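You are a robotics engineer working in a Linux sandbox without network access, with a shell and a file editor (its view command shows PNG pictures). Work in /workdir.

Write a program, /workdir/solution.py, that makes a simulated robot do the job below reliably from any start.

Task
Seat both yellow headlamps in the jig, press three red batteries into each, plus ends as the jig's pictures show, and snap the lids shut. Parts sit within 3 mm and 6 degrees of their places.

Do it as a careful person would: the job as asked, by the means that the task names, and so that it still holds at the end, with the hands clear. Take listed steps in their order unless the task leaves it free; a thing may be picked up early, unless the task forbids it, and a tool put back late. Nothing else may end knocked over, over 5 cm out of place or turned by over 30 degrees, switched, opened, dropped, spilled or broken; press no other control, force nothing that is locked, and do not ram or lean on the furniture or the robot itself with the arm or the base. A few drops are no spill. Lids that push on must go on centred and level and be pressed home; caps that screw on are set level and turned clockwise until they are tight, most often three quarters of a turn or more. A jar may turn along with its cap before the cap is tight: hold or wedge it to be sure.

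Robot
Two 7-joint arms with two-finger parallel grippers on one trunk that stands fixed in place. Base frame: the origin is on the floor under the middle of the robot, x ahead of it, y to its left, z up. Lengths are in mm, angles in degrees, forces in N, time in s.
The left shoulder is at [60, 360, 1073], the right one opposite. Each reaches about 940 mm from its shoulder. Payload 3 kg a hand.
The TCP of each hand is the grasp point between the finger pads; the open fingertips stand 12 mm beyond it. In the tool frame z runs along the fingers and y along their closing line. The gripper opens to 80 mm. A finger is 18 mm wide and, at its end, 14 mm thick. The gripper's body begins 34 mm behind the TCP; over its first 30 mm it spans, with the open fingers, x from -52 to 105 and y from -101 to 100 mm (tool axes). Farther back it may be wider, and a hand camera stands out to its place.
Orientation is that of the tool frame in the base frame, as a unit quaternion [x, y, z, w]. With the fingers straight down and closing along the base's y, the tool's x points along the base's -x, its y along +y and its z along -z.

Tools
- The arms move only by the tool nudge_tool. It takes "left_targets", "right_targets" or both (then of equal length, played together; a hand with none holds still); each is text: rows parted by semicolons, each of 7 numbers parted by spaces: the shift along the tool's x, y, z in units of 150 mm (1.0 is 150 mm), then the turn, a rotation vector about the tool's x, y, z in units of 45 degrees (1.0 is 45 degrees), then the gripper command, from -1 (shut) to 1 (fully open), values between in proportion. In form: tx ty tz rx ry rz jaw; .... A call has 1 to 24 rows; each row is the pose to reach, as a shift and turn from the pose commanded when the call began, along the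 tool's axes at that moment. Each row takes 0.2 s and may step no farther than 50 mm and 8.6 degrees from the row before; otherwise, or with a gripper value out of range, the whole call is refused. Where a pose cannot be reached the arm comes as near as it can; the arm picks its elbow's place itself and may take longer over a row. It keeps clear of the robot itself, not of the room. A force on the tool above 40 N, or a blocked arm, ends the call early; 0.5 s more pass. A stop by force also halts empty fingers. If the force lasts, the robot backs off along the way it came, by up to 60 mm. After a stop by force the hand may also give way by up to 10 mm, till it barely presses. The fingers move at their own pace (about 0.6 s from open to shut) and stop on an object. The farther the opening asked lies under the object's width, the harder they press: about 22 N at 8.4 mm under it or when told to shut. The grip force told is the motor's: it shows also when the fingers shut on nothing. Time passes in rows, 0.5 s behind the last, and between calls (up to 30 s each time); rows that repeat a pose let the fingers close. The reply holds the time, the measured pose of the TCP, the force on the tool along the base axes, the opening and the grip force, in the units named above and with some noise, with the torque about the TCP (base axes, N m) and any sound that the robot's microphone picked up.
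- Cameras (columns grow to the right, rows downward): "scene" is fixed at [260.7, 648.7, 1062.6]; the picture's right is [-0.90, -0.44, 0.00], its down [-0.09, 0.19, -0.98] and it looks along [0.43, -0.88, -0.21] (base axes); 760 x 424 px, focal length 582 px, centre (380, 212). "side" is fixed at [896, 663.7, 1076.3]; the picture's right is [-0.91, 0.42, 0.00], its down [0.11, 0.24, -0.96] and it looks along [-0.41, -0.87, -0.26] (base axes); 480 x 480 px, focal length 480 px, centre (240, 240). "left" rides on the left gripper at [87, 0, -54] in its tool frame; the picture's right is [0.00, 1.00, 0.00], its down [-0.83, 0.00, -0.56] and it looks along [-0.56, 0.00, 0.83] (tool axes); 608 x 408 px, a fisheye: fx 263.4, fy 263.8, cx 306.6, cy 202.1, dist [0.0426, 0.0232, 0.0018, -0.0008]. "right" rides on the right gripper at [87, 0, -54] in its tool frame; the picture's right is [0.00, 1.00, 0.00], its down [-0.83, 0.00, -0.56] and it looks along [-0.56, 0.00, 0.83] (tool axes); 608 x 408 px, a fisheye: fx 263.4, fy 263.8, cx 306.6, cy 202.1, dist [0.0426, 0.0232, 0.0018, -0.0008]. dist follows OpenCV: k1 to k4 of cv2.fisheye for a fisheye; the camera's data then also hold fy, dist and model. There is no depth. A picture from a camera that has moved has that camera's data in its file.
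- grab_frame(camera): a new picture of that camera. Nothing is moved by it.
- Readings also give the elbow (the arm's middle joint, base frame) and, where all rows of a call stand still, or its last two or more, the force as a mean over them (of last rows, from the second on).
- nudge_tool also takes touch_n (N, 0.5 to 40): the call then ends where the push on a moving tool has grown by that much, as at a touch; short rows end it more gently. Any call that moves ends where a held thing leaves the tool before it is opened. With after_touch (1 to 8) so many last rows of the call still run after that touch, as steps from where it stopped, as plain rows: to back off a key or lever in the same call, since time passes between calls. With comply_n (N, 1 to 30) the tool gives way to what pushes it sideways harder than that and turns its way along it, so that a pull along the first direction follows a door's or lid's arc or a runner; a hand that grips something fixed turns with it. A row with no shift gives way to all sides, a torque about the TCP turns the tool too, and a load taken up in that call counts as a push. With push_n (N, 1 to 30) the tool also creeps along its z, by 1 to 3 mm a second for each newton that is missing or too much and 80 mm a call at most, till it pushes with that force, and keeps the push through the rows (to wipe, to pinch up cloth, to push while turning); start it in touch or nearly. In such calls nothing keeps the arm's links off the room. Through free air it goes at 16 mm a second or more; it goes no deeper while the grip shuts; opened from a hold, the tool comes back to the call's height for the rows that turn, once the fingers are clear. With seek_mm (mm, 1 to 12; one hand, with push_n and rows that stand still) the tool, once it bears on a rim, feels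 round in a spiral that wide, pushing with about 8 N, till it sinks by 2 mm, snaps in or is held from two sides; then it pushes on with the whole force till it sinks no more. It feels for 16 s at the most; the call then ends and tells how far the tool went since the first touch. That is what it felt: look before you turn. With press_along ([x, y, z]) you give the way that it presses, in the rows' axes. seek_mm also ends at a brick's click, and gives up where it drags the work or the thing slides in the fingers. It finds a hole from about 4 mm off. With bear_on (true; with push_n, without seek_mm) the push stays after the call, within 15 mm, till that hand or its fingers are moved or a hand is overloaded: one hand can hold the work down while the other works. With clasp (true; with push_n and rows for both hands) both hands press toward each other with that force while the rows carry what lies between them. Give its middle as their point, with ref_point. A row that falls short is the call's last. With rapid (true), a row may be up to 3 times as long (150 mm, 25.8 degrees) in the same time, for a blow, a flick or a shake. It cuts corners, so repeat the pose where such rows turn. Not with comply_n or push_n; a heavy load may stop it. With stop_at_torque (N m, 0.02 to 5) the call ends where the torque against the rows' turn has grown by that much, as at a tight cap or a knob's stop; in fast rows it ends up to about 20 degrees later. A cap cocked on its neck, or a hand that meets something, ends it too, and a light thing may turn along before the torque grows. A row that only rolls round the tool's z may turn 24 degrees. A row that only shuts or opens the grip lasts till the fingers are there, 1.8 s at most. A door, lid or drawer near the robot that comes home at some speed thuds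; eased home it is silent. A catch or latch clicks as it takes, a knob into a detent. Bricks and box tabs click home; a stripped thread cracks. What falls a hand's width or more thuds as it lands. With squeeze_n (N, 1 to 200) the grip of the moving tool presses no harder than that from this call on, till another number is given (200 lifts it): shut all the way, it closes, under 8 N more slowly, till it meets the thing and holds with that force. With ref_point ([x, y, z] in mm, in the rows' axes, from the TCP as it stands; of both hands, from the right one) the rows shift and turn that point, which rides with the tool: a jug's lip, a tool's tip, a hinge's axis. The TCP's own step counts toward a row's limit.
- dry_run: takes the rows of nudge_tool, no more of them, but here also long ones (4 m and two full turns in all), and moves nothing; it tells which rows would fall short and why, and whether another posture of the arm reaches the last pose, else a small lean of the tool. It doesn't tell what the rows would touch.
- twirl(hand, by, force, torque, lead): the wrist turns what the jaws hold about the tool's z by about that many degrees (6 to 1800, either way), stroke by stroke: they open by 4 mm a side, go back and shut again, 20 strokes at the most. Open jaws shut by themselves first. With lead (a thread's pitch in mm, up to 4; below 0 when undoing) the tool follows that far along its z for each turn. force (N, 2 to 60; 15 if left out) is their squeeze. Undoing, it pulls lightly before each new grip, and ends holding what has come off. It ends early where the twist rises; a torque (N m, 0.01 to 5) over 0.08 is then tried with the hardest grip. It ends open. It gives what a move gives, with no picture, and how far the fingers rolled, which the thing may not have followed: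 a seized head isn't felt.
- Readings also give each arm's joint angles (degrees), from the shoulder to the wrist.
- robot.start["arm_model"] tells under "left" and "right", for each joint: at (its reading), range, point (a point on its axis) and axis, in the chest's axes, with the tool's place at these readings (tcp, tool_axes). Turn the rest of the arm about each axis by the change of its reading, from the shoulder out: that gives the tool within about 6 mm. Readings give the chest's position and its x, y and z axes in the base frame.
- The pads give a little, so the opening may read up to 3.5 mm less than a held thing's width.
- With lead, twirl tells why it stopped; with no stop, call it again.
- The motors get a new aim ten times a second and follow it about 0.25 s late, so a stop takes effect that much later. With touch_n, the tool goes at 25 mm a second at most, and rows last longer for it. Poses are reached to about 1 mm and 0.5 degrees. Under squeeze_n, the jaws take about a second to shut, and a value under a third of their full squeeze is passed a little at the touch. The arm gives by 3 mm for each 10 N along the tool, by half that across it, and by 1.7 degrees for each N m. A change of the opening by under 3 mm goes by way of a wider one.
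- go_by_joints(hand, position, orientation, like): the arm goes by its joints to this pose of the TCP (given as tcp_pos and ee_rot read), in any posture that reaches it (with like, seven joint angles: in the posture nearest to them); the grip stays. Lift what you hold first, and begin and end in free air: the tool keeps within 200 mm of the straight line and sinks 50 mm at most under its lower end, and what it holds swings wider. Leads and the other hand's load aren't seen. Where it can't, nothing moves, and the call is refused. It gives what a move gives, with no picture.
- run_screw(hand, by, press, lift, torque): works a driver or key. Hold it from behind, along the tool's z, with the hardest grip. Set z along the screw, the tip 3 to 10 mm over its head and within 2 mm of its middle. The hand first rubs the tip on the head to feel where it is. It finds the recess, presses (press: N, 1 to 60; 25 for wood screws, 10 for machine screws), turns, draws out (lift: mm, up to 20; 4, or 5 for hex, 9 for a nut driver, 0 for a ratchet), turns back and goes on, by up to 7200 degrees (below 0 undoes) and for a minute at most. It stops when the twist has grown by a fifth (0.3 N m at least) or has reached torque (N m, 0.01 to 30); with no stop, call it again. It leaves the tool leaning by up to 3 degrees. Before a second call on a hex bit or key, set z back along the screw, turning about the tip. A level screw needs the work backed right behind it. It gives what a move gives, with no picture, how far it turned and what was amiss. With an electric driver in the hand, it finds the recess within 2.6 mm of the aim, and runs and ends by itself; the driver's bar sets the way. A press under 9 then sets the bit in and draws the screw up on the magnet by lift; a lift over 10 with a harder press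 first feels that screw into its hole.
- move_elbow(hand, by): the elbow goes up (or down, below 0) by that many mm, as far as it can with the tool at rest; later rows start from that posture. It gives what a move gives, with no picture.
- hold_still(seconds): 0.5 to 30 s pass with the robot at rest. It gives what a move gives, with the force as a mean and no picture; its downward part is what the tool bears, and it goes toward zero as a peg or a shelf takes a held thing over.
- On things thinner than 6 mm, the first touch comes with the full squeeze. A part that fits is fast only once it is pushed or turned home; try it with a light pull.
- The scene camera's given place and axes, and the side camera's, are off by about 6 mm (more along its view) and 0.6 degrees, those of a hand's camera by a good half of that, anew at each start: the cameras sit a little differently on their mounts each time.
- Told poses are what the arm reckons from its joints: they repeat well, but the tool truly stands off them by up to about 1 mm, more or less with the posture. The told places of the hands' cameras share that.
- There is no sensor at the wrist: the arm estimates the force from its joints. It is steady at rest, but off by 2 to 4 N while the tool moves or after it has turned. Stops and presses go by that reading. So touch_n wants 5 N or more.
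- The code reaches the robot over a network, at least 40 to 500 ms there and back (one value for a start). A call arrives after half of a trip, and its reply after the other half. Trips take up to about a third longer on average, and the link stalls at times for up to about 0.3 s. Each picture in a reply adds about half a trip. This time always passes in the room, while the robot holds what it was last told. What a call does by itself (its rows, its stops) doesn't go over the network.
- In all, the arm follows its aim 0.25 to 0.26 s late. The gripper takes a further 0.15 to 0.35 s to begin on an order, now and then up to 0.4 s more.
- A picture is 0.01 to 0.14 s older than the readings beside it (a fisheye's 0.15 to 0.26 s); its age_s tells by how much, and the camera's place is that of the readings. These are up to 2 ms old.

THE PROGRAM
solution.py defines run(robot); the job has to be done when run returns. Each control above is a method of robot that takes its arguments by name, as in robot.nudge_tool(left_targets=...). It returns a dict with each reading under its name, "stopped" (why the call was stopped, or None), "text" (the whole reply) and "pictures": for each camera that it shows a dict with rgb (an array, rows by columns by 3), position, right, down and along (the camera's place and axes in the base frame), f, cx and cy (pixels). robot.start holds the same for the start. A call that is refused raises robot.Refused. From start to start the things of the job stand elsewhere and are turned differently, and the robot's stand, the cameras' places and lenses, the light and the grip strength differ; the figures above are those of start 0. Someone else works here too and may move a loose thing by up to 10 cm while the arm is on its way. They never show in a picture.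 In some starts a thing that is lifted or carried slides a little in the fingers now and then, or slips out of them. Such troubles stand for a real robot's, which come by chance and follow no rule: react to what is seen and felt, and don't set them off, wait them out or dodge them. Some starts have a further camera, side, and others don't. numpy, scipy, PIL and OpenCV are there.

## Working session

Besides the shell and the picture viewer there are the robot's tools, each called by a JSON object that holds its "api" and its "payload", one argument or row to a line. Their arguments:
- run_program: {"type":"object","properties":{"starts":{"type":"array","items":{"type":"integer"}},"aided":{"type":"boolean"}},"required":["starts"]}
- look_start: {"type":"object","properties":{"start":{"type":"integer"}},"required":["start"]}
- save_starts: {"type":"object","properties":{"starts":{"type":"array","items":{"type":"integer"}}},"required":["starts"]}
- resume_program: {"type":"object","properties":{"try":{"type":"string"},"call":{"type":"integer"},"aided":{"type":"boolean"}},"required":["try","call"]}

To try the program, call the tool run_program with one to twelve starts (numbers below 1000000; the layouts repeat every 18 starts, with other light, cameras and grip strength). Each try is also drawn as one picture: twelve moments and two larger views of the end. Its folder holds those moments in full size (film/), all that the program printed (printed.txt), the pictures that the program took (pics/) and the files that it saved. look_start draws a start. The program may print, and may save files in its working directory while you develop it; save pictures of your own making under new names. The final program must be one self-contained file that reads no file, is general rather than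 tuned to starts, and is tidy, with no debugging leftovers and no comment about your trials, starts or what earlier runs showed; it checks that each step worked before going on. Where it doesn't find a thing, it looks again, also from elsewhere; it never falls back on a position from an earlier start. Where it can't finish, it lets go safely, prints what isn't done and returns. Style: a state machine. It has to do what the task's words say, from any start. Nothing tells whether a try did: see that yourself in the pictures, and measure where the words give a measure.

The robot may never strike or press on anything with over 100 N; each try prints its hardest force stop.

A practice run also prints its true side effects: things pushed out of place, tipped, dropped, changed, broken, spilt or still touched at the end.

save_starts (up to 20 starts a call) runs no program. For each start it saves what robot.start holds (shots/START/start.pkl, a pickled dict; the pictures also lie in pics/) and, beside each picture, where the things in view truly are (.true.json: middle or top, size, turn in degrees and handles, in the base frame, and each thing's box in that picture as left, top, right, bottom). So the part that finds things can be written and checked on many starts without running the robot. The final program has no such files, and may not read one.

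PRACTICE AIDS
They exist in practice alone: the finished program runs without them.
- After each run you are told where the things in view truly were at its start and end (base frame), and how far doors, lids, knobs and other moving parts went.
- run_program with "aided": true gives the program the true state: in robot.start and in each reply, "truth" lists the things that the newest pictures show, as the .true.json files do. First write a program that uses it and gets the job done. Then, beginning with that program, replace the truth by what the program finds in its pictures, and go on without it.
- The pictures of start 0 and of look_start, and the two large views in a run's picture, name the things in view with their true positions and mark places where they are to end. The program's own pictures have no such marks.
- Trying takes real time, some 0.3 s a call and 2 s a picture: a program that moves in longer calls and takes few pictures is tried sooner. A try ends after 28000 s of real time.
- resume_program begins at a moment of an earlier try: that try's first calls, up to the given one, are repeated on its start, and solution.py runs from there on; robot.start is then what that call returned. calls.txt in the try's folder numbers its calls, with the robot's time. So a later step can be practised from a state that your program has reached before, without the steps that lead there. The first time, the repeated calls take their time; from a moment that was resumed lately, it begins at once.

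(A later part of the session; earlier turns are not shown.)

```bash
cd /workdir && cat src/c_planning.py
```

```text
# ---------------------------------------------------------------------------- planning

DOWN = np.diag([-1.0, 1.0, -1.0])           # fingers down, camera on the robot's side
WRIST_BACK, WRIST_OFFSET, ARM_STRETCH = 207.0, 88.0, 715.0
HOVER = 32.0                                # height from which the last move is a slow one
LID_OPENING = 76.0


def attitude(yaw, lean=(0, 0, 0)):
    """Tool axes: turned about the vertical, then leant by a rotation vector."""
    return turn(lean) @ turn(yaw * Z) @ DOWN


@functools.lru_cache(maxsize=256)
def hand_boxes(opening, closing_to=None):
    return np.array(finger_boxes(opening, closing_to) + HAND_BOXES)


class Reach:
    """What one arm can reach, and the paths that its wrist allows."""

    def __init__(self, shoulder, roll_range):
        self.shoulder, self.roll_range = np.array(shoulder, float), roll_range
        self.rest = Pose(self.shoulder + (390, -math.copysign(10, shoulder[1]), -43), DOWN)
        self.watch = self.shoulder + (560, -math.copysign(170, shoulder[1]), -40)

    def split(self, tool):
        """Lean, yaw and wrist roll of a pose; the yaw is unwrapped as the last joint sees it."""
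        lean = unit(np.cross(-Z, tool.R[:, 2])) * angle_between(-Z, tool.R[:, 2])
        yaw = Pose(R=turn(-lean) @ tool.R @ DOWN).yaw()
        wrist = tool @ (0, 0, -WRIST_BACK) - self.shoulder
        bearing, middle = math.degrees(math.atan2(wrist[1], wrist[0])), np.mean(self.roll_range)
        roll = (yaw - bearing - middle + 180) % 360 - 180 + middle
        return lean, bearing + roll, roll

    def spare(self, tool):
        """How much farther the arm could stretch."""
        wrist = tool @ (0, 0, -WRIST_BACK) - self.shoulder
        along = wrist @ tool.R[:, 2]
        return ARM_STRETCH - math.hypot(norm(wrist - along * tool.R[:, 2]) - WRIST_OFFSET, along)

    def allows(self, tool):
        low, high = self.roll_range
        return self.spare(tool) > 0 and low + 12 < self.split(tool)[2] < high - 12

    def line(self, start, goal, step=45.0, turn_step=7.8):
        """Evenly spaced poses after `start` up to `goal`."""
        (lean_a, yaw_a, _), (lean_b, yaw_b, _) = self.split(start), self.split(goal)
        swing = abs(yaw_b - yaw_a) + norm(lean_b - lean_a)
        count = max(1, math.ceil(max(norm(goal.p - start.p) / step, swing / turn_step)))
        return [Pose(start.p + k * (goal.p - start.p), attitude(yaw_a + k * (yaw_b - yaw_a), lean_a + k * (lean_b - lean_a)))
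                for k in np.arange(1, count + 1) / count]

    def route(self, start, goal, body, obstacles):
        """Corner poses of a free way: straight, else over the top and nearer to the robot."""
        needed = min(10.0, *(clearance(carried(end, body), obstacles) - 1 for end in (start, goal)))
        detours = itertools.product((0, 25, 60, 120), (0, 50, 110, 180))
        for rise, back in sorted(detours, key=sum):
            corners = [goal]
            if rise or back:
                height = max(start.p[2], goal.p[2]) + rise
                corners = [Pose(np.r_[end.p[0] - back, end.p[1], height], end.R) for end in (start, goal)] + [goal]
            poses = [pose for a, b in zip([start] + corners, corners) for pose in self.line(a, b, 12.0, 6.0)]
            if all(self.spare(pose) > -3 and clearance(carried(pose, body), obstacles) >= needed for pose in poses):
                return corners
        return None

    def effort(self, start, goal):
        """Roughly the seconds that a move takes."""
        return max(norm(goal.p - start.p) / 225, abs(self.split(goal)[1] - self.split(start)[1]) / 39)


def viewpoint(target, distance, R, bearing=25.0):
    """The tool pose whose camera sees a target this far off, `bearing` from the fingers' direction."""
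    sight = np.array([-math.sin(math.radians(bearing)), 0, math.cos(math.radians(bearing))])
    return Pose(target - R @ (CAMERA_MOUNT.p + distance * sight), R)


@dataclass(eq=False)
class Thing:
    """A loose lamp or battery."""
    kind: str
    pose: Pose
    seen_from: float = math.inf             # distance of the camera that measured it
    setbacks: int = 0

    def boxes(self, pose=None):
        return carried(pose or self.pose, lamp_boxes() if self.kind == "lamp" else battery_boxes())

    def rest_height(self):
        return LAMP_HEIGHT if self.kind == "lamp" else BATTERY_RADIUS

    def middle(self):
        return self.pose @ (HINGE_X * X * (self.kind == "lamp"))

    def outline(self):
        return OPEN_LAMP if self.kind == "lamp" else BATTERY


@dataclass
class Grip:
    """A way of holding a thing: the tool in the thing's frame before and after the jaws square it up."""
    style: str
    tool: Pose
    held: Pose
    opening: float
    width: float
    cost: float


def dip(tool):
    """How far the fingertips' lowest corner lies under the origin of the tool's parent frame."""
    return -min((tool @ (x, 0, FINGER_END))[2] for x in (-9, 9))


def sunk(tool, depth):
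    return tool.shifted((dip(tool) - depth) * Z)


def both_ways(*values):
    return [0] + [sign * value for value in values for sign in (1, -1)]


def overlook(tool):
    """How steeply the hand camera looks down on the origin of the tool's parent frame."""
    return 90 - angle_between(tool @ CAMERA_MOUNT.p, Z)


def lamp_grips():
    """Across the two ends, clear of the button, leaning toward or away from the lid."""
    grips = []
    for yaw, lean, depth, opening in itertools.product((0, 180), both_ways(10, 18, 25, 32), (12.5, 10, 8.5), (80, 75)):
        tool = Pose(R=attitude(yaw, lean * Y))
        tool = sunk(tool.shifted(-(tool @ (0, 0, 7)) * X), depth + abs(lean) / 32)
        cost = abs(lean) / 8 + (12.5 - depth) + (80 - opening) / 3 + max(0.0, 25 - overlook(tool)) / 3
        grips.append(Grip("lamp", tool, tool, opening, LAMP_LENGTH, cost))
    return grips


def end_grips():
    """By the ends, which centres a battery for its slot; any lean about its axis will do."""
    grips = []
    for yaw, lean, across, opening in itertools.product((90, -90), both_ways(10, 18, 25, 31, 35, 40), both_ways(3, 5.5, 6.7), (57, 52)):
        R = attitude(yaw, lean * X)
        for depth in (8.5, 9.5):
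            tool = Pose(-R @ (across, 0, depth), R)
            if dip(tool) < 4.5:
                cost = abs(lean) / 8 + abs(across) / 4 + depth - 8.5 + (57 - opening) / 4
                grips.append(Grip("ends", tool, tool, opening, BATTERY_LENGTH, cost))
                break
    return grips


def side_grips():
    """By the sides, to fetch a battery whose ends are hemmed in; taken askew, it swings into line."""
    grips = []
    for yaw, lean, along, skew, spare in itertools.product((0, 180), both_ways(15, 25, 35), both_ways(7, 13),
                                                           both_ways(20, 38), (14, 8, 4.5)):
        R = attitude(yaw, lean * Y)
        held = sunk(Pose(-(R @ (0, 0, FINGER_END)) * X, R), 3.7 + abs(lean) / 60)
        slant = math.radians(skew)
        opening = 2 * BATTERY_RADIUS / math.cos(slant) + 18 * abs(math.tan(slant)) + spare
        cost = abs(lean) / 8 + abs(along) / 4 + abs(skew) / 8 + (14 - spare) / 3
        if not (skew and abs(along) > 7):
            grips.append(Grip("sides", level(along * X, skew) @ held, held.shifted(along * X), opening, 2 * BATTERY_RADIUS, cost))
    return grips


def nip_grips():
    """By the sides of one end with the very fingertips, for a battery that sticks up out of a wrong slot."""
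    grips = []
    for yaw, end, lean, depth in itertools.product((0, 180), (1, -1), (12, 6, 18, 28, -8), (2.6, 1.8, 1.0)):
        R = attitude(yaw, -end * lean * Y)
        tool = sunk(Pose((15 * end - (R @ (0, 0, FINGER_END))[0]) * X, R), depth)
        grips.append(Grip("sides", tool, tool, 17.0, 2 * BATTERY_RADIUS, 24 - 2 * depth + abs(lean - 12) / 8))
    return grips


GRIPS = {"lamp": sorted(lamp_grips(), key=lambda grip: grip.cost),
         "battery": sorted(end_grips() + side_grips() + nip_grips(), key=lambda grip: grip.cost)}


def slot_pose(lamp, slot, plus):
    """The pose of a battery seated in a slot with its plus end toward this sign of the lamp's y."""
    return lamp @ level(((slot - 1) * SLOT_PITCH, 0, -SLOT_DEPTH), 90 * plus)


def release_pose(grip, target, lean, in_slot):
    """Where the tool lets go over a target.  A battery held by its ends may be rolled to any lean;
    over a slot it is dropped from where the fingertips just clear the rim."""
    if grip.style != "ends":
        return target @ grip.held
    present = math.degrees(math.atan2(grip.held.R[1, 2], -grip.held.R[2, 2]))
    tool = Pose(R=turn((lean - present) * X)) @ grip.held
    return target @ (sunk(tool, -SLOT_DEPTH - 0.7).shifted(-0.5 * X) if in_slot else tool)


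def lamp_tows():
    """Shifts of a lamp under the shut fingertips, each with the (tool, stroke) pairs that bring it about."""
    tools = [Pose(R=attitude(yaw) @ turn(lean * Y)) for lean in both_ways(15) for yaw in range(0, 360, 45)]
    tools = [sunk(tool.shifted(5 * X - tool @ (0, 0, FINGER_END)), 0) for tool in tools]
    shifts = [turn(heading * Z) @ (length * X) for length in (20, 35, 50) for heading in range(0, 360, 45)]
    return [(shift, [(tool, shift) for tool in tools]) for shift in shifts]


def battery_tows():
    """The same for a battery: it slides along its axis, and sideways it rolls half as far as the fingertips go."""
    options = []
    for shift in (sign * shift for shift in (7 * Y, 15 * X, 30 * X, 45 * X, 70 * X) for sign in (1, -1)):
        ways = []
        for lean, across, yaw in itertools.product(both_ways(12, 22, 30, 36), (0, 1, -1), (90, -90, 0, 180)):
            R, face = (attitude(yaw, lean * X), turn(lean * X) @ Y) if yaw % 180 else (attitude(yaw, lean * Y), Y)
            play = (6 if yaw % 180 else 11) - abs(shift[1]) / 2
            tool = Pose(face * (across * play - shift[1] / 2) - FINGER_END * R[:, 2], R)
            tool = tool.shifted(-BATTERY_RADIUS * R[:, 2]) if yaw % 180 else sunk(tool, -BATTERY_RADIUS)
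            ways.append((tool, shift + shift[1] * face))
        options.append((shift, ways))
    return options


TOWS = {"lamp": lamp_tows(), "battery": battery_tows()}


def lid_grip(lamp, angle, yaw, lean, radius, depth):
    """The tool pose that pinches a lid across its two ends, `radius` from the hinge and `depth` beyond the TCP."""
    return lamp @ Pose(lid_frame(angle) @ (radius, 0, -3), attitude(yaw, -lean * Y)) @ Pose(-depth * Z)


@dataclass
class Transfer:
    """One pick and place; `place` is (pocket,), (pocket, slot), or () for a spot on the bench."""
    hand: str
    thing: Thing
    grip: Grip
    target: Pose
    place: tuple
    lean: float
    cost: float

    def end(self):
        return release_pose(self.grip, self.target, self.lean, len(self.place) == 2)

    def start(self):
        return self.thing.pose @ self.grip.tool

    def drop(self):
        """How far the thing still has to fall when it is let go."""
        return (self.end() @ self.grip.held.inverse()).p[2] - self.target.p[2]

    def up(self):
        return self.thing.pose.R[:, 2]

    def opening(self):
        return self.grip.opening

    def body(self):
        return hand_boxes(self.grip.opening, self.grip.width)


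@dataclass
class Tow:
    """A stroke that draws a thing out of a tight corner; `tool` is in the thing's frame."""
    hand: str
    thing: Thing
    tool: Pose
    stroke: np.ndarray
    target: Pose

    def start(self):
        return self.thing.pose @ self.tool

    def up(self):
        return Z

    def opening(self):
        return 0.0

    def body(self):
        return hand_boxes(0)


def easy(pick):
    """Whether a pick is a firm grip with room to spare."""
    cost, _, grip = pick
    return cost - grip.cost < 8 and grip.cost < 18


class Planner:
    """Chooses arms, grips and spots among the obstacles as last seen."""

    def __init__(self, reaches, bench, obstacles):
        self.reaches, self.bench = reaches, bench
        self.tight, self.roomy = obstacles + margin(0.7), obstacles + margin(2.5)

    def squeeze(self, hand, tool, up, body):
        """The cost of a straight approach along `up`, or None where it is blocked or out of reach."""
        reach = self.reaches[hand]
        if not reach.allows(tool) or not reach.allows(tool.shifted(HOVER * up)):
            return None
        swept = np.vstack([carried(tool.shifted(rise * up), body) for rise in (0, 10, HOVER)])
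        if clearance(swept, self.tight, 1) < 0.2:
            return None
        return 3 * max(0.0, 1 - reach.spare(tool) / 15) + 8 * (clearance(swept, self.roomy, 1) < 0.2)

    def confirms(self, step):
        return self.squeeze(step.hand, step.start(), step.up(), step.body()) is not None

    def picks(self, thing, hands, styles=("lamp", "ends", "sides"), most=math.inf):
        """Feasible (cost, hand, grip) for a thing, the cheapest first."""
        options = []
        for hand in hands:
            roomy = 0
            for grip in (grip for grip in GRIPS[thing.kind] if grip.style in styles):
                extra = self.squeeze(hand, thing.pose @ grip.tool, thing.pose.R[:, 2], hand_boxes(grip.opening, grip.width))
                if extra is not None:
                    options.append((grip.cost + extra, hand, grip))
                    roomy += extra < 8
                    if roomy >= most:
                        break
        return sorted(options, key=lambda option: option[0])

    def direct(self, thing, picks, target, place):
        """The cheapest transfer straight to a target, or None."""
        best = None
        for cost, hand, grip in picks:
            if best and cost > best.cost:
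                break
            if grip.style == "sides" and place:
                continue
            for lean in both_ways(8, 14, 20, 25) if grip.style == "ends" else [0]:
                transfer = Transfer(hand, thing, grip, target, place, lean, cost + abs(lean) / 5)
                extra = self.squeeze(hand, transfer.end(), Z, hand_boxes(grip.width + 8, grip.width))
                if extra is not None:
                    transfer.cost += extra + max(0.0, transfer.drop() - 10) / 2
                    best = transfer if best is None or transfer.cost < best.cost else best
                    break
        return best

    def spots(self, thing, keep_free):
        """Level, roomy places on the bench, near the thing and the jig first."""
        bench, taken = self.bench, np.vstack([self.roomy, keep_free])
        half_x, half_y = (24, 54) if thing.kind == "lamp" else (43, 16)
        room = [box((-half_x, half_x), (-half_y, half_y), (3 - thing.rest_height(), 20))]
        points = [(x, bench.table @ (x, y, 0)) for x in range(-145, 61, 15) for y in range(-330, 331, 20)]
        for x, point in sorted(points, key=lambda at: norm(at[1] - thing.pose.p) + 1.5 * norm(at[1] - bench.jig.p)):
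            if thing.kind == "battery" and bench.under_lids(point, 10):
                continue
            floor = bench.floor(point)
            for yaw in (0,) if x < -100 or thing.kind == "lamp" else (90, 0):
                pose = level(np.r_[point[:2], floor + thing.rest_height()], bench.table.yaw() + yaw)
                flat = all(bench.floor(pose @ (i * 26, j * min(half_y, 36), 0)) == floor for i in (-1, 1) for j in (-1, 1))
                needed = np.vstack([carried(pose, room), thing.boxes(pose.shifted(2 * Z))])
                if flat and floor < bench.jig.p[2] and clearance(needed, taken, 1) > 0.2:
                    yield pose
                    if thing.kind == "battery":
                        yield pose @ level((0, 0, 0), 180)

    def staged(self, thing, picks, targets, keep_free):
        """A transfer to a spot from which some arm can take the thing on to one of the targets, or None."""
        best = None
        for rank, spot in enumerate(itertools.islice(self.spots(thing, keep_free), 150)):
            transfer, there = self.direct(thing, picks, spot, ()), Thing(thing.kind, spot)
            again = self.picks(there, self.reaches, ("lamp", "ends"), 12) if transfer else []
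            onward = [step.cost for step in (self.direct(there, again, *target) for target in targets) if step]
            if onward:
                transfer.cost += min(onward) + rank / 4
                best = transfer if best is None or transfer.cost < best.cost else best
            if best and best.cost < picks[0][0] + 5 + rank / 2:
                break
        return best

    def strokes(self, thing):
        """For each shift that leaves a thing on the same surface, a tow that brings it about."""
        bench, flat = self.bench, turn(thing.pose.yaw() * Z)
        for shift, ways in TOWS[thing.kind]:
            target = thing.pose.shifted(flat @ shift)
            swept = np.vstack([thing.boxes(thing.pose.shifted(k * flat @ shift + 2 * Z)) for k in (0.5, 1)])
            if (bench.floor(target.p) != bench.floor(thing.pose.p) or (bench.table.inverse() @ target.p)[0] < -150
                    or clearance(swept, self.tight, 1) < -0.5):
                continue
            best, least = None, math.inf
            for (tool, stroke), hand in itertools.product(ways, self.reaches):
                tow, cost = Tow(hand, thing, tool, flat @ stroke, target), 0
                for k in (0, 1, 0.5):
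                    extra = self.squeeze(hand, tow.start().shifted(k * tow.stroke), Z, tow.body())
                    cost += math.inf if extra is None else extra
                    if cost >= least:
                        break
                else:
                    best, least = tow, cost
                if least < 8:
                    break
            if best:
                yield best

    def tow(self, thing, most=3):
        """The first stroke of the shortest series after which the thing can be gripped with room to spare, or None."""
        queue, visited = [(None, thing, 1)], [thing.pose.p]
        for first, stage, count in queue:
            for tow in self.strokes(stage):
                if len(visited) < 40 and min(norm(tow.target.p - point) for point in visited) > 3:
                    visited.append(tow.target.p)
                    after = Thing(thing.kind, tow.target)
                    if any(map(easy, self.picks(after, self.reaches, most=1))):
                        return first or tow
                    queue += [(first or tow, after, count + 1)] * (count < most)
        return None

    def press(self, hand, start, lamp, point, height):
        """The pose in which the shut fingertips' low edge, lying along a lamp, bears on a point of it."""
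        options = []
        for yaw, lean in itertools.product((0, 180), (12, 20, 28, 36)):
            R = attitude(yaw, -lean * Y)
            low_edge = min((R @ (x, 0, FINGER_END) for x in (-9, 9)), key=lambda corner: corner[2])
            tool = lamp @ Pose(point - low_edge, R)
            cost = self.squeeze(hand, tool.shifted(height * Z), Z, hand_boxes(0))
            if cost is not None and self.reaches[hand].allows(tool):
                options.append((cost + lean / 8 + self.reaches[hand].effort(start, tool), tool))
        return min(options, key=lambda option: option[0], default=(math.inf, None))

    def lid_stroke(self, hand, yaw, lamp, angle, last):
        """The longest arc over which the hand can turn with a pinched lid: a pose for every 4 degrees."""
        best, body = [], hand_boxes(LID_OPENING, LAMP_LENGTH)
        for pinch, lean in itertools.product(((28, 0), (22, 5), (17, 6)), range(0, 48, 4)):
            arc = []
            for step in np.arange(0, min(41, angle - last + 4), 4):
                tool = lid_grip(lamp, angle - step, yaw, lean + step, *pinch)
                if not self.reaches[hand].allows(tool) or clearance(carried(tool, body), self.tight, 1) < 0.2:
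                    break
                arc.append(tool)
            best = arc if len(arc) > len(best) + 2 * (pinch[1] > 0 and len(best) > 3) else best
        return best

    def in_sight(self, eye, target):
        line = box((14, norm(eye - target)), (-1, 1), (-1, 1), Pose(target, upright(eye - target + 1e-3 * X)))
        return clearance([line], self.tight, 1) > 0

    def lookouts(self, hand, start, target, distance, body, sight=-Z):
        """Poses from which a hand's camera sees a target roughly along a line of sight, handy ones first."""
        reach, options = self.reaches[hand], []
        outward = unit((target - reach.shoulder) * (1, 1, 0))
        yaws = reach.split(start)[1] + np.arange(0, 360, 30)
        for yaw, lean, bearing in itertools.product(yaws, (0, 12, 24, 36), (12, 24, 36)):
            tool = viewpoint(target, distance, attitude(yaw, lean * np.cross(outward, Z)), bearing)
            if reach.allows(tool):
                astray = angle_between(target - tool @ CAMERA_MOUNT.p, sight)
                options.append((reach.effort(start, tool) + (max(0.0, astray - 8) / 10) ** 2 + lean / 24, tool))
        options.sort(key=lambda option: option[0])
        return (tool for _, tool in options
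                if clearance(carried(tool, body), self.roomy) > 12 and self.in_sight(tool @ CAMERA_MOUNT.p, target))
```

```bash
cd /workdir && cat src/d_arm.py; sed -n 1,300p src/e_job.py
```

```text
# ---------------------------------------------------------------------------- arms

REST_JOINTS = [0, -25, 0, 145, 0, 60, 0]


class Setback(Exception):
    """A step did not come out as intended."""


class Stall(Setback):
    """An arm did not get through a move."""


class Arm:
    """One arm with its gripper and hand camera.  Every move starts from the measured pose."""

    def __init__(self, robot, name):
        self.robot, self.name = robot, name
        model = robot.start["arm_model"][name]
        chest = Pose(robot.start["chest position"], np.array(robot.start["chest axes"], float).T)
        roll_sense = -np.sign(np.dot(model["axis"][6], model["tool_axes"][2]))
        self.reach = Reach(chest @ model["point"][0], np.sort(roll_sense * np.array(model["range"][6])))
        self.read(robot.start)
        self.jaw = self.width
        self.mount_error = np.zeros(3)
        self.load = []                      # boxes of the held thing, in the tool frame

    def read(self, reply):
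        self.reply = reply
        self.tool = Pose(reply[f"{self.name}_tcp_pos"], Rotation.from_quat(reply[f"{self.name}_ee_rot"]).as_matrix())
        self.width = reply[f"{self.name}_gripper_width"]
        self.force = np.array(reply[f"{self.name}_ft_force"], float)

    def play(self, poses, jaw=None, **options):
        """Run through poses, one row each; tells why the robot stopped, or None."""
        self.jaw = self.jaw if jaw is None else jaw
        while poses:
            here, rows = self.tool.inverse(), []
            for pose in poses[:21]:
                step = here @ pose
                row = np.r_[step.p / 150, turn_vector(step.R) / 45, np.clip(self.jaw / 40 - 1, -1, 1)]
                rows.append(" ".join(f"{value:.5f}" for value in row))
            goal, poses = poses[len(rows) - 1], poses[len(rows):]
            self.read(self.robot.nudge_tool(**{f"{self.name}_targets": "; ".join(rows)}, **options))
            if self.reply["stopped"]:
                return self.reply["stopped"]
            if "out of reach" in self.reply["text"] and (norm(goal.p - self.tool.p) > 3 or norm(turn_vector(goal.R.T @ self.tool.R)) > 2):
                raise Stall(f"the {self.name} arm fell short of its goal")
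        return None

    def move(self, corners, jaw=None, step=45.0):
        """Go through free air by way of some corner poses, with a short rest at each."""
        poses = []
        for start, goal in zip([self.tool] + corners, corners):
            poses += self.reach.line(start, goal, step) + [goal]
        stopped = self.play(poses + corners[-1:], jaw)
        if stopped:
            raise Stall(f"the {self.name} arm was stopped on its way")

    def feel(self, goal, force=7.0, step=4.0):
        """Go slowly to a pose; tells whether a touch ended the move."""
        return bool(self.play(self.reach.line(self.tool, goal, step), touch_n=force))

    def fold(self):
        """Go to the rest pose by the joints, which brings the elbow back over the shoulder."""
        rest = self.reach.rest
        self.read(self.robot.go_by_joints(hand=self.name, position=rest.p.tolist(), like=REST_JOINTS,
                                          orientation=Rotation.from_matrix(rest.R).as_quat().tolist()))
        if self.reply["stopped"]:
            raise Stall(f"the {self.name} arm was stopped on its way to rest")

    def seek(self):
        """Bear down lightly and feel about until the load sinks in."""
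        self.play([self.tool] * 3, push_n=8, seek_mm=6, press_along=(-self.tool.R[2]).tolist())

    def set_jaw(self, opening, **options):
        self.play([self.tool] * 3, opening, **options)

    def rise(self, height, direction=Z, step=12.0):
        self.move([self.tool.shifted(height * direction)], step=step)

    def body(self, opening=None):
        """Boxes of the hand and its load, for the jaws as they are and as they will be."""
        widths = (self.width, self.width if opening is None else opening)
        return np.vstack([hand_boxes(max(widths), min(widths)), *self.load])

    def picture(self):
        return self.robot.grab_frame(camera=self.name)["pictures"][self.name]

    def view(self, picture=None):
        return View(picture or self.picture(), self.tool.p, self.mount_error, finger_boxes(self.width))

    def holds(self, width):
        """Whether the jaws have stopped on something this wide; the pads give a little."""
        return width - 3.5 < self.width < width + 1.5

    def calibrate(self, picture):
        """Find the camera's true place from a picture of the open fingers; tells whether that worked."""
        error, support = measure_mount(picture, self.tool.p, self.width)
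        if support > 0.6:
            self.mount_error = error
        return support > 0.6


# ---------------------------------------------------------------------------- the job

POCKETS, SLOTS = (0, 1), (0, 1, 2)
MOST_STEPS, MOST_SETBACKS, MOST_SEARCHES = 400, 30, 8
SLIDES = {"lamp": np.r_[2.5, 0.3, 2.5, 0, 6, 0.3],      # how far a held thing may shift and turn, in its own axes
          "battery": np.r_[0.3, 2, 1.5, 0, 1.5, 1]}
LID_PRESS_ANGLE = 32.0                      # from here on a lid is pressed shut from above


class State(enum.Enum):
    """Each value names the method of Job that runs the state and returns the next one."""
    LOCATE = "locate"
    SEARCH = "search"
    CHOOSE = "choose"
    LOOK = "look"
    AIM = "aim"
    TOW = "tow"
    GRASP = "grasp"
    CARRY = "carry"
    SET_DOWN = "set_down"
    SEAT_LAMP = "seat_lamp"
    LAY_BATTERY = "lay_battery"
    PRESS_BATTERY = "press_battery"
    INSPECT = "inspect"
    SWING_LID = "swing_lid"
    SNAP_LID = "snap_lid"
    CHECK_LID = "check_lid"
    RECOVER = "recover"
    GIVE_UP = "give_up"
    FINISH = "finish"


@dataclass
class Seat:
    """A lamp that sits in a pocket of the jig."""
    pose: Pose
    lid: float = 180.0
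    laid: set = field(default_factory=set)      # slots in which a battery lies the right way round
    pressed: set = field(default_factory=set)   # those of them where it was then pressed home
    inspected: bool = True
    doubts: int = 0                             # views in a row that did not show what should be there
    closing: bool = False                       # work on the lid has begun
    latched: bool = False                       # the lid has clicked or come fully home
    shut: bool = False                          # and has been seen to stay down

    def boxes(self):
        return carried(self.pose, lamp_boxes(self.lid))


class Job:
    """The state machine, with what is known about the bench."""

    def __init__(self, robot):
        self.robot = robot
        self.arms = {name: Arm(robot, name) for name in ("left", "right")}
        self.arm = self.bench = self.polarity = None
        self.loose, self.seats = [], {}
        self.thing = self.step = self.pocket = self.last_view = None
        self.setbacks, self.searches, self.stalled = 0, 0, False

    def run(self):
        state, endings = State.LOCATE, (State.GIVE_UP, State.FINISH)
        for steps in itertools.count():
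            if state not in endings and (steps > MOST_STEPS or self.setbacks > MOST_SETBACKS):
                state = State.GIVE_UP
            try:
                state = getattr(self, state.value)()
            except (Setback, self.robot.Refused) as setback:
                print(f"Setback in {state.name}: {setback}")
                self.setbacks, self.stalled = self.setbacks + 1, isinstance(setback, Stall)
                state = None if state in endings else State.RECOVER
            if state is None:
                break
        print("Not done: " + "; ".join(self.undone()) if self.undone() else "Both headlamps are loaded and shut.")

    def undone(self):
        items = []
        for pocket, side in zip(POCKETS, ("right", "left")):
            seat = self.seats.get(pocket)
            if not seat:
                items.append(f"no headlamp is seated in the {side} pocket")
            elif len(seat.pressed) < len(SLOTS):
                items.append(f"the {side} headlamp holds only {len(seat.pressed)} seated batteries and is open")
            elif not seat.shut:
                items.append(f"the {side} headlamp's lid is not shut")
        return items

    # ------------------------------------------------------------------------ moving and seeing

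    def planner(self, ignore=None, extra=()):
        rows = [self.bench.boxes(), *extra] + [thing.boxes() for thing in self.loose if thing is not ignore]
        rows += [seat.boxes()[:2 if seat is ignore else None] for seat in self.seats.values()]
        return Planner({name: arm.reach for name, arm in self.arms.items()}, self.bench, np.vstack(rows))

    def travel(self, goal, jaw=None):
        corners = self.arm.reach.route(self.arm.tool, goal, self.arm.body(jaw), self.planner().roomy)
        if corners is None:
            raise Setback(f"the {self.arm.name} arm has no free way")
        self.arm.move(corners, jaw)

    def park(self):
        """Draw the working arm back: out of the things' way in a line, then by its joints."""
        arm = self.arm
        if norm(arm.tool.p - arm.reach.rest.p) > 20:
            way = arm.reach.line(arm.tool, arm.reach.rest)
            if arm.tool.p[2] < arm.reach.rest.p[2] - 60 or norm(arm.tool.p - arm.reach.rest.p) > 250:
                self.travel(way[(len(way) - 1) // 2])
            arm.fold()

    def use(self, hand):
        """Make one arm the working one, after the other has drawn back."""
        for self.arm in self.arms.values():
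            if self.arm.name != hand:
                self.park()
        self.arm = self.arms[hand]

    def handy(self, point):
        """The hand for work at a point: the one at work, unless the other is clearly nearer."""
        return min(self.arms, key=lambda hand: norm(point - self.arms[hand].reach.shoulder) - 130 * (self.arms[hand] is self.arm))

    def look_at(self, hand, point, distance, sight=-Z, near=None, jaw=80.0):
        """A view of a point, from a pose that is handy to `near` or to where the hand is."""
        self.use(hand)
        body, planner = self.arm.body(jaw), self.planner()
        for tool in itertools.islice(planner.lookouts(hand, near or self.arm.tool, point, distance, body, sight), 6):
            corners = self.arm.reach.route(self.arm.tool, tool, body, planner.roomy)
            if corners:
                self.arm.move(corners, jaw)
                return self.arm.view()
        raise Setback(f"the {hand} camera cannot be brought to its mark")

    def notice(self, view, kind, farthest):
        """Bring the loose things of a kind up to date with a view."""
        eye, planner = view.camera.p, self.planner()
        if kind == "lamp":
            found = [pose for pose in find_lamps(view, self.bench, farthest)
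                     if all(norm(pose.p - seat.pose.p) > 20 for seat in self.seats.values())]
        else:
            found = [pose for pose in find_batteries(view, self.bench, farthest) if not self.in_slot(pose, eye)
                     and (not self.bench.over_lamp(pose.p) or angle_between(eye - pose.p, Z) < 35)]
        known = [thing for thing in self.loose if thing.kind == kind]
        outdated = [thing for thing in known if norm(thing.middle() - eye) < min(0.85 * farthest, 1.3 * thing.seen_from)
                    and view.shows(thing.middle()) and planner.in_sight(eye, thing.middle() + 4 * Z)]
        self.loose = [thing for thing in self.loose if thing not in outdated]
        for pose in found:
            fresh = Thing(kind, pose, norm(pose.p - eye))
            twin = min(known, key=lambda thing: norm(thing.middle() - fresh.middle()), default=None)
            if twin and norm(twin.middle() - fresh.middle()) < (45 if kind == "lamp" else 18):
                known.remove(twin)
                if twin in outdated or fresh.seen_from < twin.seen_from:
                    twin.pose, twin.seen_from = fresh.pose, fresh.seen_from
                fresh = twin
            if fresh not in self.loose:
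                self.loose.append(fresh)

    def in_slot(self, pose, eye):
        """Whether a battery seen from `eye` is one that lies in its slot."""
        slots = [self.target((pocket, slot)) for pocket, seat in self.seats.items() for slot in seat.laid]
        rays = [(slot.inverse() @ eye, slot.inverse() @ pose.p) for slot in slots]
        return any(np.all(np.abs(a + (b - a) * (1 - a[2]) / (b[2] - a[2])) < (12, 4, 2)) for a, b in rays)

    def target(self, place):
        """Where a lamp or battery belongs for a place, which is (pocket,) or (pocket, slot)."""
        if len(place) == 1:
            return self.bench.pocket(place[0])
        lamp = self.seats[place[0]].pose if place[0] in self.seats else self.bench.pocket(place[0])
        return slot_pose(lamp, place[1], self.polarity[place])

    def places(self, kind):
        """The places that still wait for a thing of this kind."""
        if kind == "lamp":
            return [(pocket,) for pocket in POCKETS if pocket not in self.seats]
        taken = {(pocket, slot) for pocket, seat in self.seats.items() for slot in seat.laid}
        return [place for place in itertools.product(POCKETS, SLOTS) if place not in taken]

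    def ready(self, kind):
        """Those of them that may be filled now.  The middle slot comes first: its battery guides the other two in."""
        places = self.places(kind)
        return [place for place in places if kind == "lamp" or place[1] == 1 or (place[0], 1) not in places]

    def missing(self, kind):
        return len(self.places(kind)) - sum(thing.kind == kind for thing in self.loose)

    def measure_seat(self, view, pocket):
        """A seated lamp has a little play, so it is measured anew before each step."""
        pose, support = RIM.track(view, self.bench.pocket(pocket), np.r_[1.5, 1.5, 0.3, 0.3, 0.3, 1.5])
        seat = self.seats[pocket]
        if support < 0.35:
            seat.doubts += 1
            if seat.doubts > 3 and not self.arm.load:
                del self.seats[pocket]
                self.bench.occupied.remove(pocket)
            raise Setback("the headlamp is not seen in its pocket")
        seat.pose = level(np.r_[pose.p[:2], self.bench.pocket(pocket).p[2]], pose.yaw())

    def shows_battery(self, view, place):
        """Whether a slot holds a battery that points as the jig's picture does."""
        target = self.target(place)
        pose, support = BATTERY.track(view, target.shifted(1.5 * Z), np.r_[1.5, 0.7, 1.5, 0, 5, 1.5])
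        return support > 0.5 and plus_ahead(view, pose) > 0.2 and np.all(np.abs(target.inverse() @ pose.p) < (5, 3.5, 7))

    # ------------------------------------------------------------------------ finding things

    def locate(self):
        """Calibrate the cameras, then find the jig, its pictures and the leaflet."""
        views = []
        for arm in self.arms.values():
            picture = arm.picture()
            if not arm.calibrate(picture):
                raise Setback(f"the {arm.name} camera does not make out its fingers")
            views.append(arm.view(picture))
        found = find_jig(views)
        if not found:
            raise Setback("the jig is not seen")
        self.bench = Bench(found[0])
        self.bench.leaflet = find_leaflet(views, self.bench.table)
        close = [self.look_at(hand, self.bench.jig @ (-20, 0, 0), 190, self.bench.jig.R @ (0.3, side, -1))
                 for hand, side in (("left", -0.4), ("right", 0.4))]
        found = find_jig(close, self.bench.jig)
        if not found:
            raise Setback("the jig is not seen from close by")
        self.bench = Bench(found[0])
        self.bench.leaflet = find_leaflet(views + close, self.bench.table)
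        if not self.bench.leaflet:
            raise Setback("the leaflet is not seen")
        self.polarity = found[1]
        for view in views + close:
            self.notice(view, "lamp", 560)
            self.notice(view, "battery", 520)
        return State.SEARCH if max(map(self.missing, ("lamp", "battery"))) > 0 else State.CHOOSE

    def search(self):
        """Look over the bench until everything that is still needed has been seen; each round looks differently."""
        self.searches += 1
        if self.searches > MOST_SEARCHES:
            return State.GIVE_UP
        sight = turn(137 * self.searches * Z) @ (0.4, 0, -1)
        spots = [self.bench.table @ (x, y, 0) for x, y in ((-90, 0), (-90, -230), (60, -250), (-90, 250), (50, 220), (60, 0))]
        for spot in sorted(spots, key=lambda spot: norm(spot - self.arm.tool.p)):
            kinds = [kind for kind in ("lamp", "battery") if self.missing(kind) > 0]
            if not kinds:
                break
            view = self.look_at(self.handy(spot), spot, 260, sight)
            for kind in kinds:
                self.notice(view, kind, 450)
        return State.CHOOSE

    def choose(self):
        """Lamps first, then batteries, then lids; batteries that the open lids would hem in are moved early."""
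        self.thing = self.step = None
        for self.pocket, seat in self.seats.items():
            if not seat.inspected:
                return State.CHECK_LID if seat.closing else State.INSPECT
            if seat.laid - seat.pressed:
                return State.PRESS_BATTERY
        if self.places("lamp"):
            due = [thing for thing in self.loose if thing.kind == "lamp"
                   or thing.setbacks < 3 and self.bench.under_lids(thing.pose.p)]
        elif self.places("battery"):
            due = [thing for thing in self.loose if thing.kind == "battery"]
        else:
            for self.pocket, seat in self.seats.items():
                if not seat.shut:
                    return State.SWING_LID if seat.lid > LID_PRESS_ANGLE + 15 else State.SNAP_LID
            return State.FINISH
        if not due:
            return State.SEARCH
        self.thing = min(due, key=lambda thing: (thing.setbacks, thing.kind == "lamp", not self.bench.over_lamp(thing.pose.p),
                                                 norm(thing.middle() - self.arm.tool.p)))
        return State.LOOK

    def plan(self, thing):
        """The next step for a thing: to its place if possible, else to a handier spot, else a tow."""
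        planner = self.planner(ignore=thing)
        picks = planner.picks(thing, self.arms)
        if not any(map(easy, picks)) and (thing.setbacks % 2 or all(grip.cost >= 18 for _, _, grip in picks)):
            tow = None if self.bench.over_lamp(thing.pose.p) else planner.tow(thing)
            if tow or not picks:
                return tow
        picks = sorted(((cost + 2 * (self.arms[hand] is not self.arm), hand, grip) for cost, hand, grip in picks), key=lambda pick: pick[0])
        places, best = self.ready(thing.kind), None
        if thing.kind == "lamp" or not self.places("lamp"):
            transfers = [planner.direct(thing, picks, self.target(place), place) for place in places]
            best = min(filter(None, transfers), key=lambda transfer: transfer.cost, default=None)
        if best is None:
            best = self.stage(thing, picks[:120])
        return best

    def stage(self, thing, picks):
        """A transfer to a free spot on the bench from which the thing can go on to a place."""
        lamps = [other.pose for other in self.loose if other.kind == "lamp" and other is not thing]
        keep_free = np.vstack([carried(self.bench.pocket(pocket), lamp_boxes()) for pocket in POCKETS]
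                              + [box((-35, 70), (-75, 75), (-40, 10), lamp) for lamp in lamps])
        targets = [(self.target(place), place) for place in self.ready(thing.kind)]
        return self.planner(ignore=thing).staged(thing, picks, targets, keep_free)

    def look(self):
        """See the chosen thing and its neighbours from above, and plan the step."""
```

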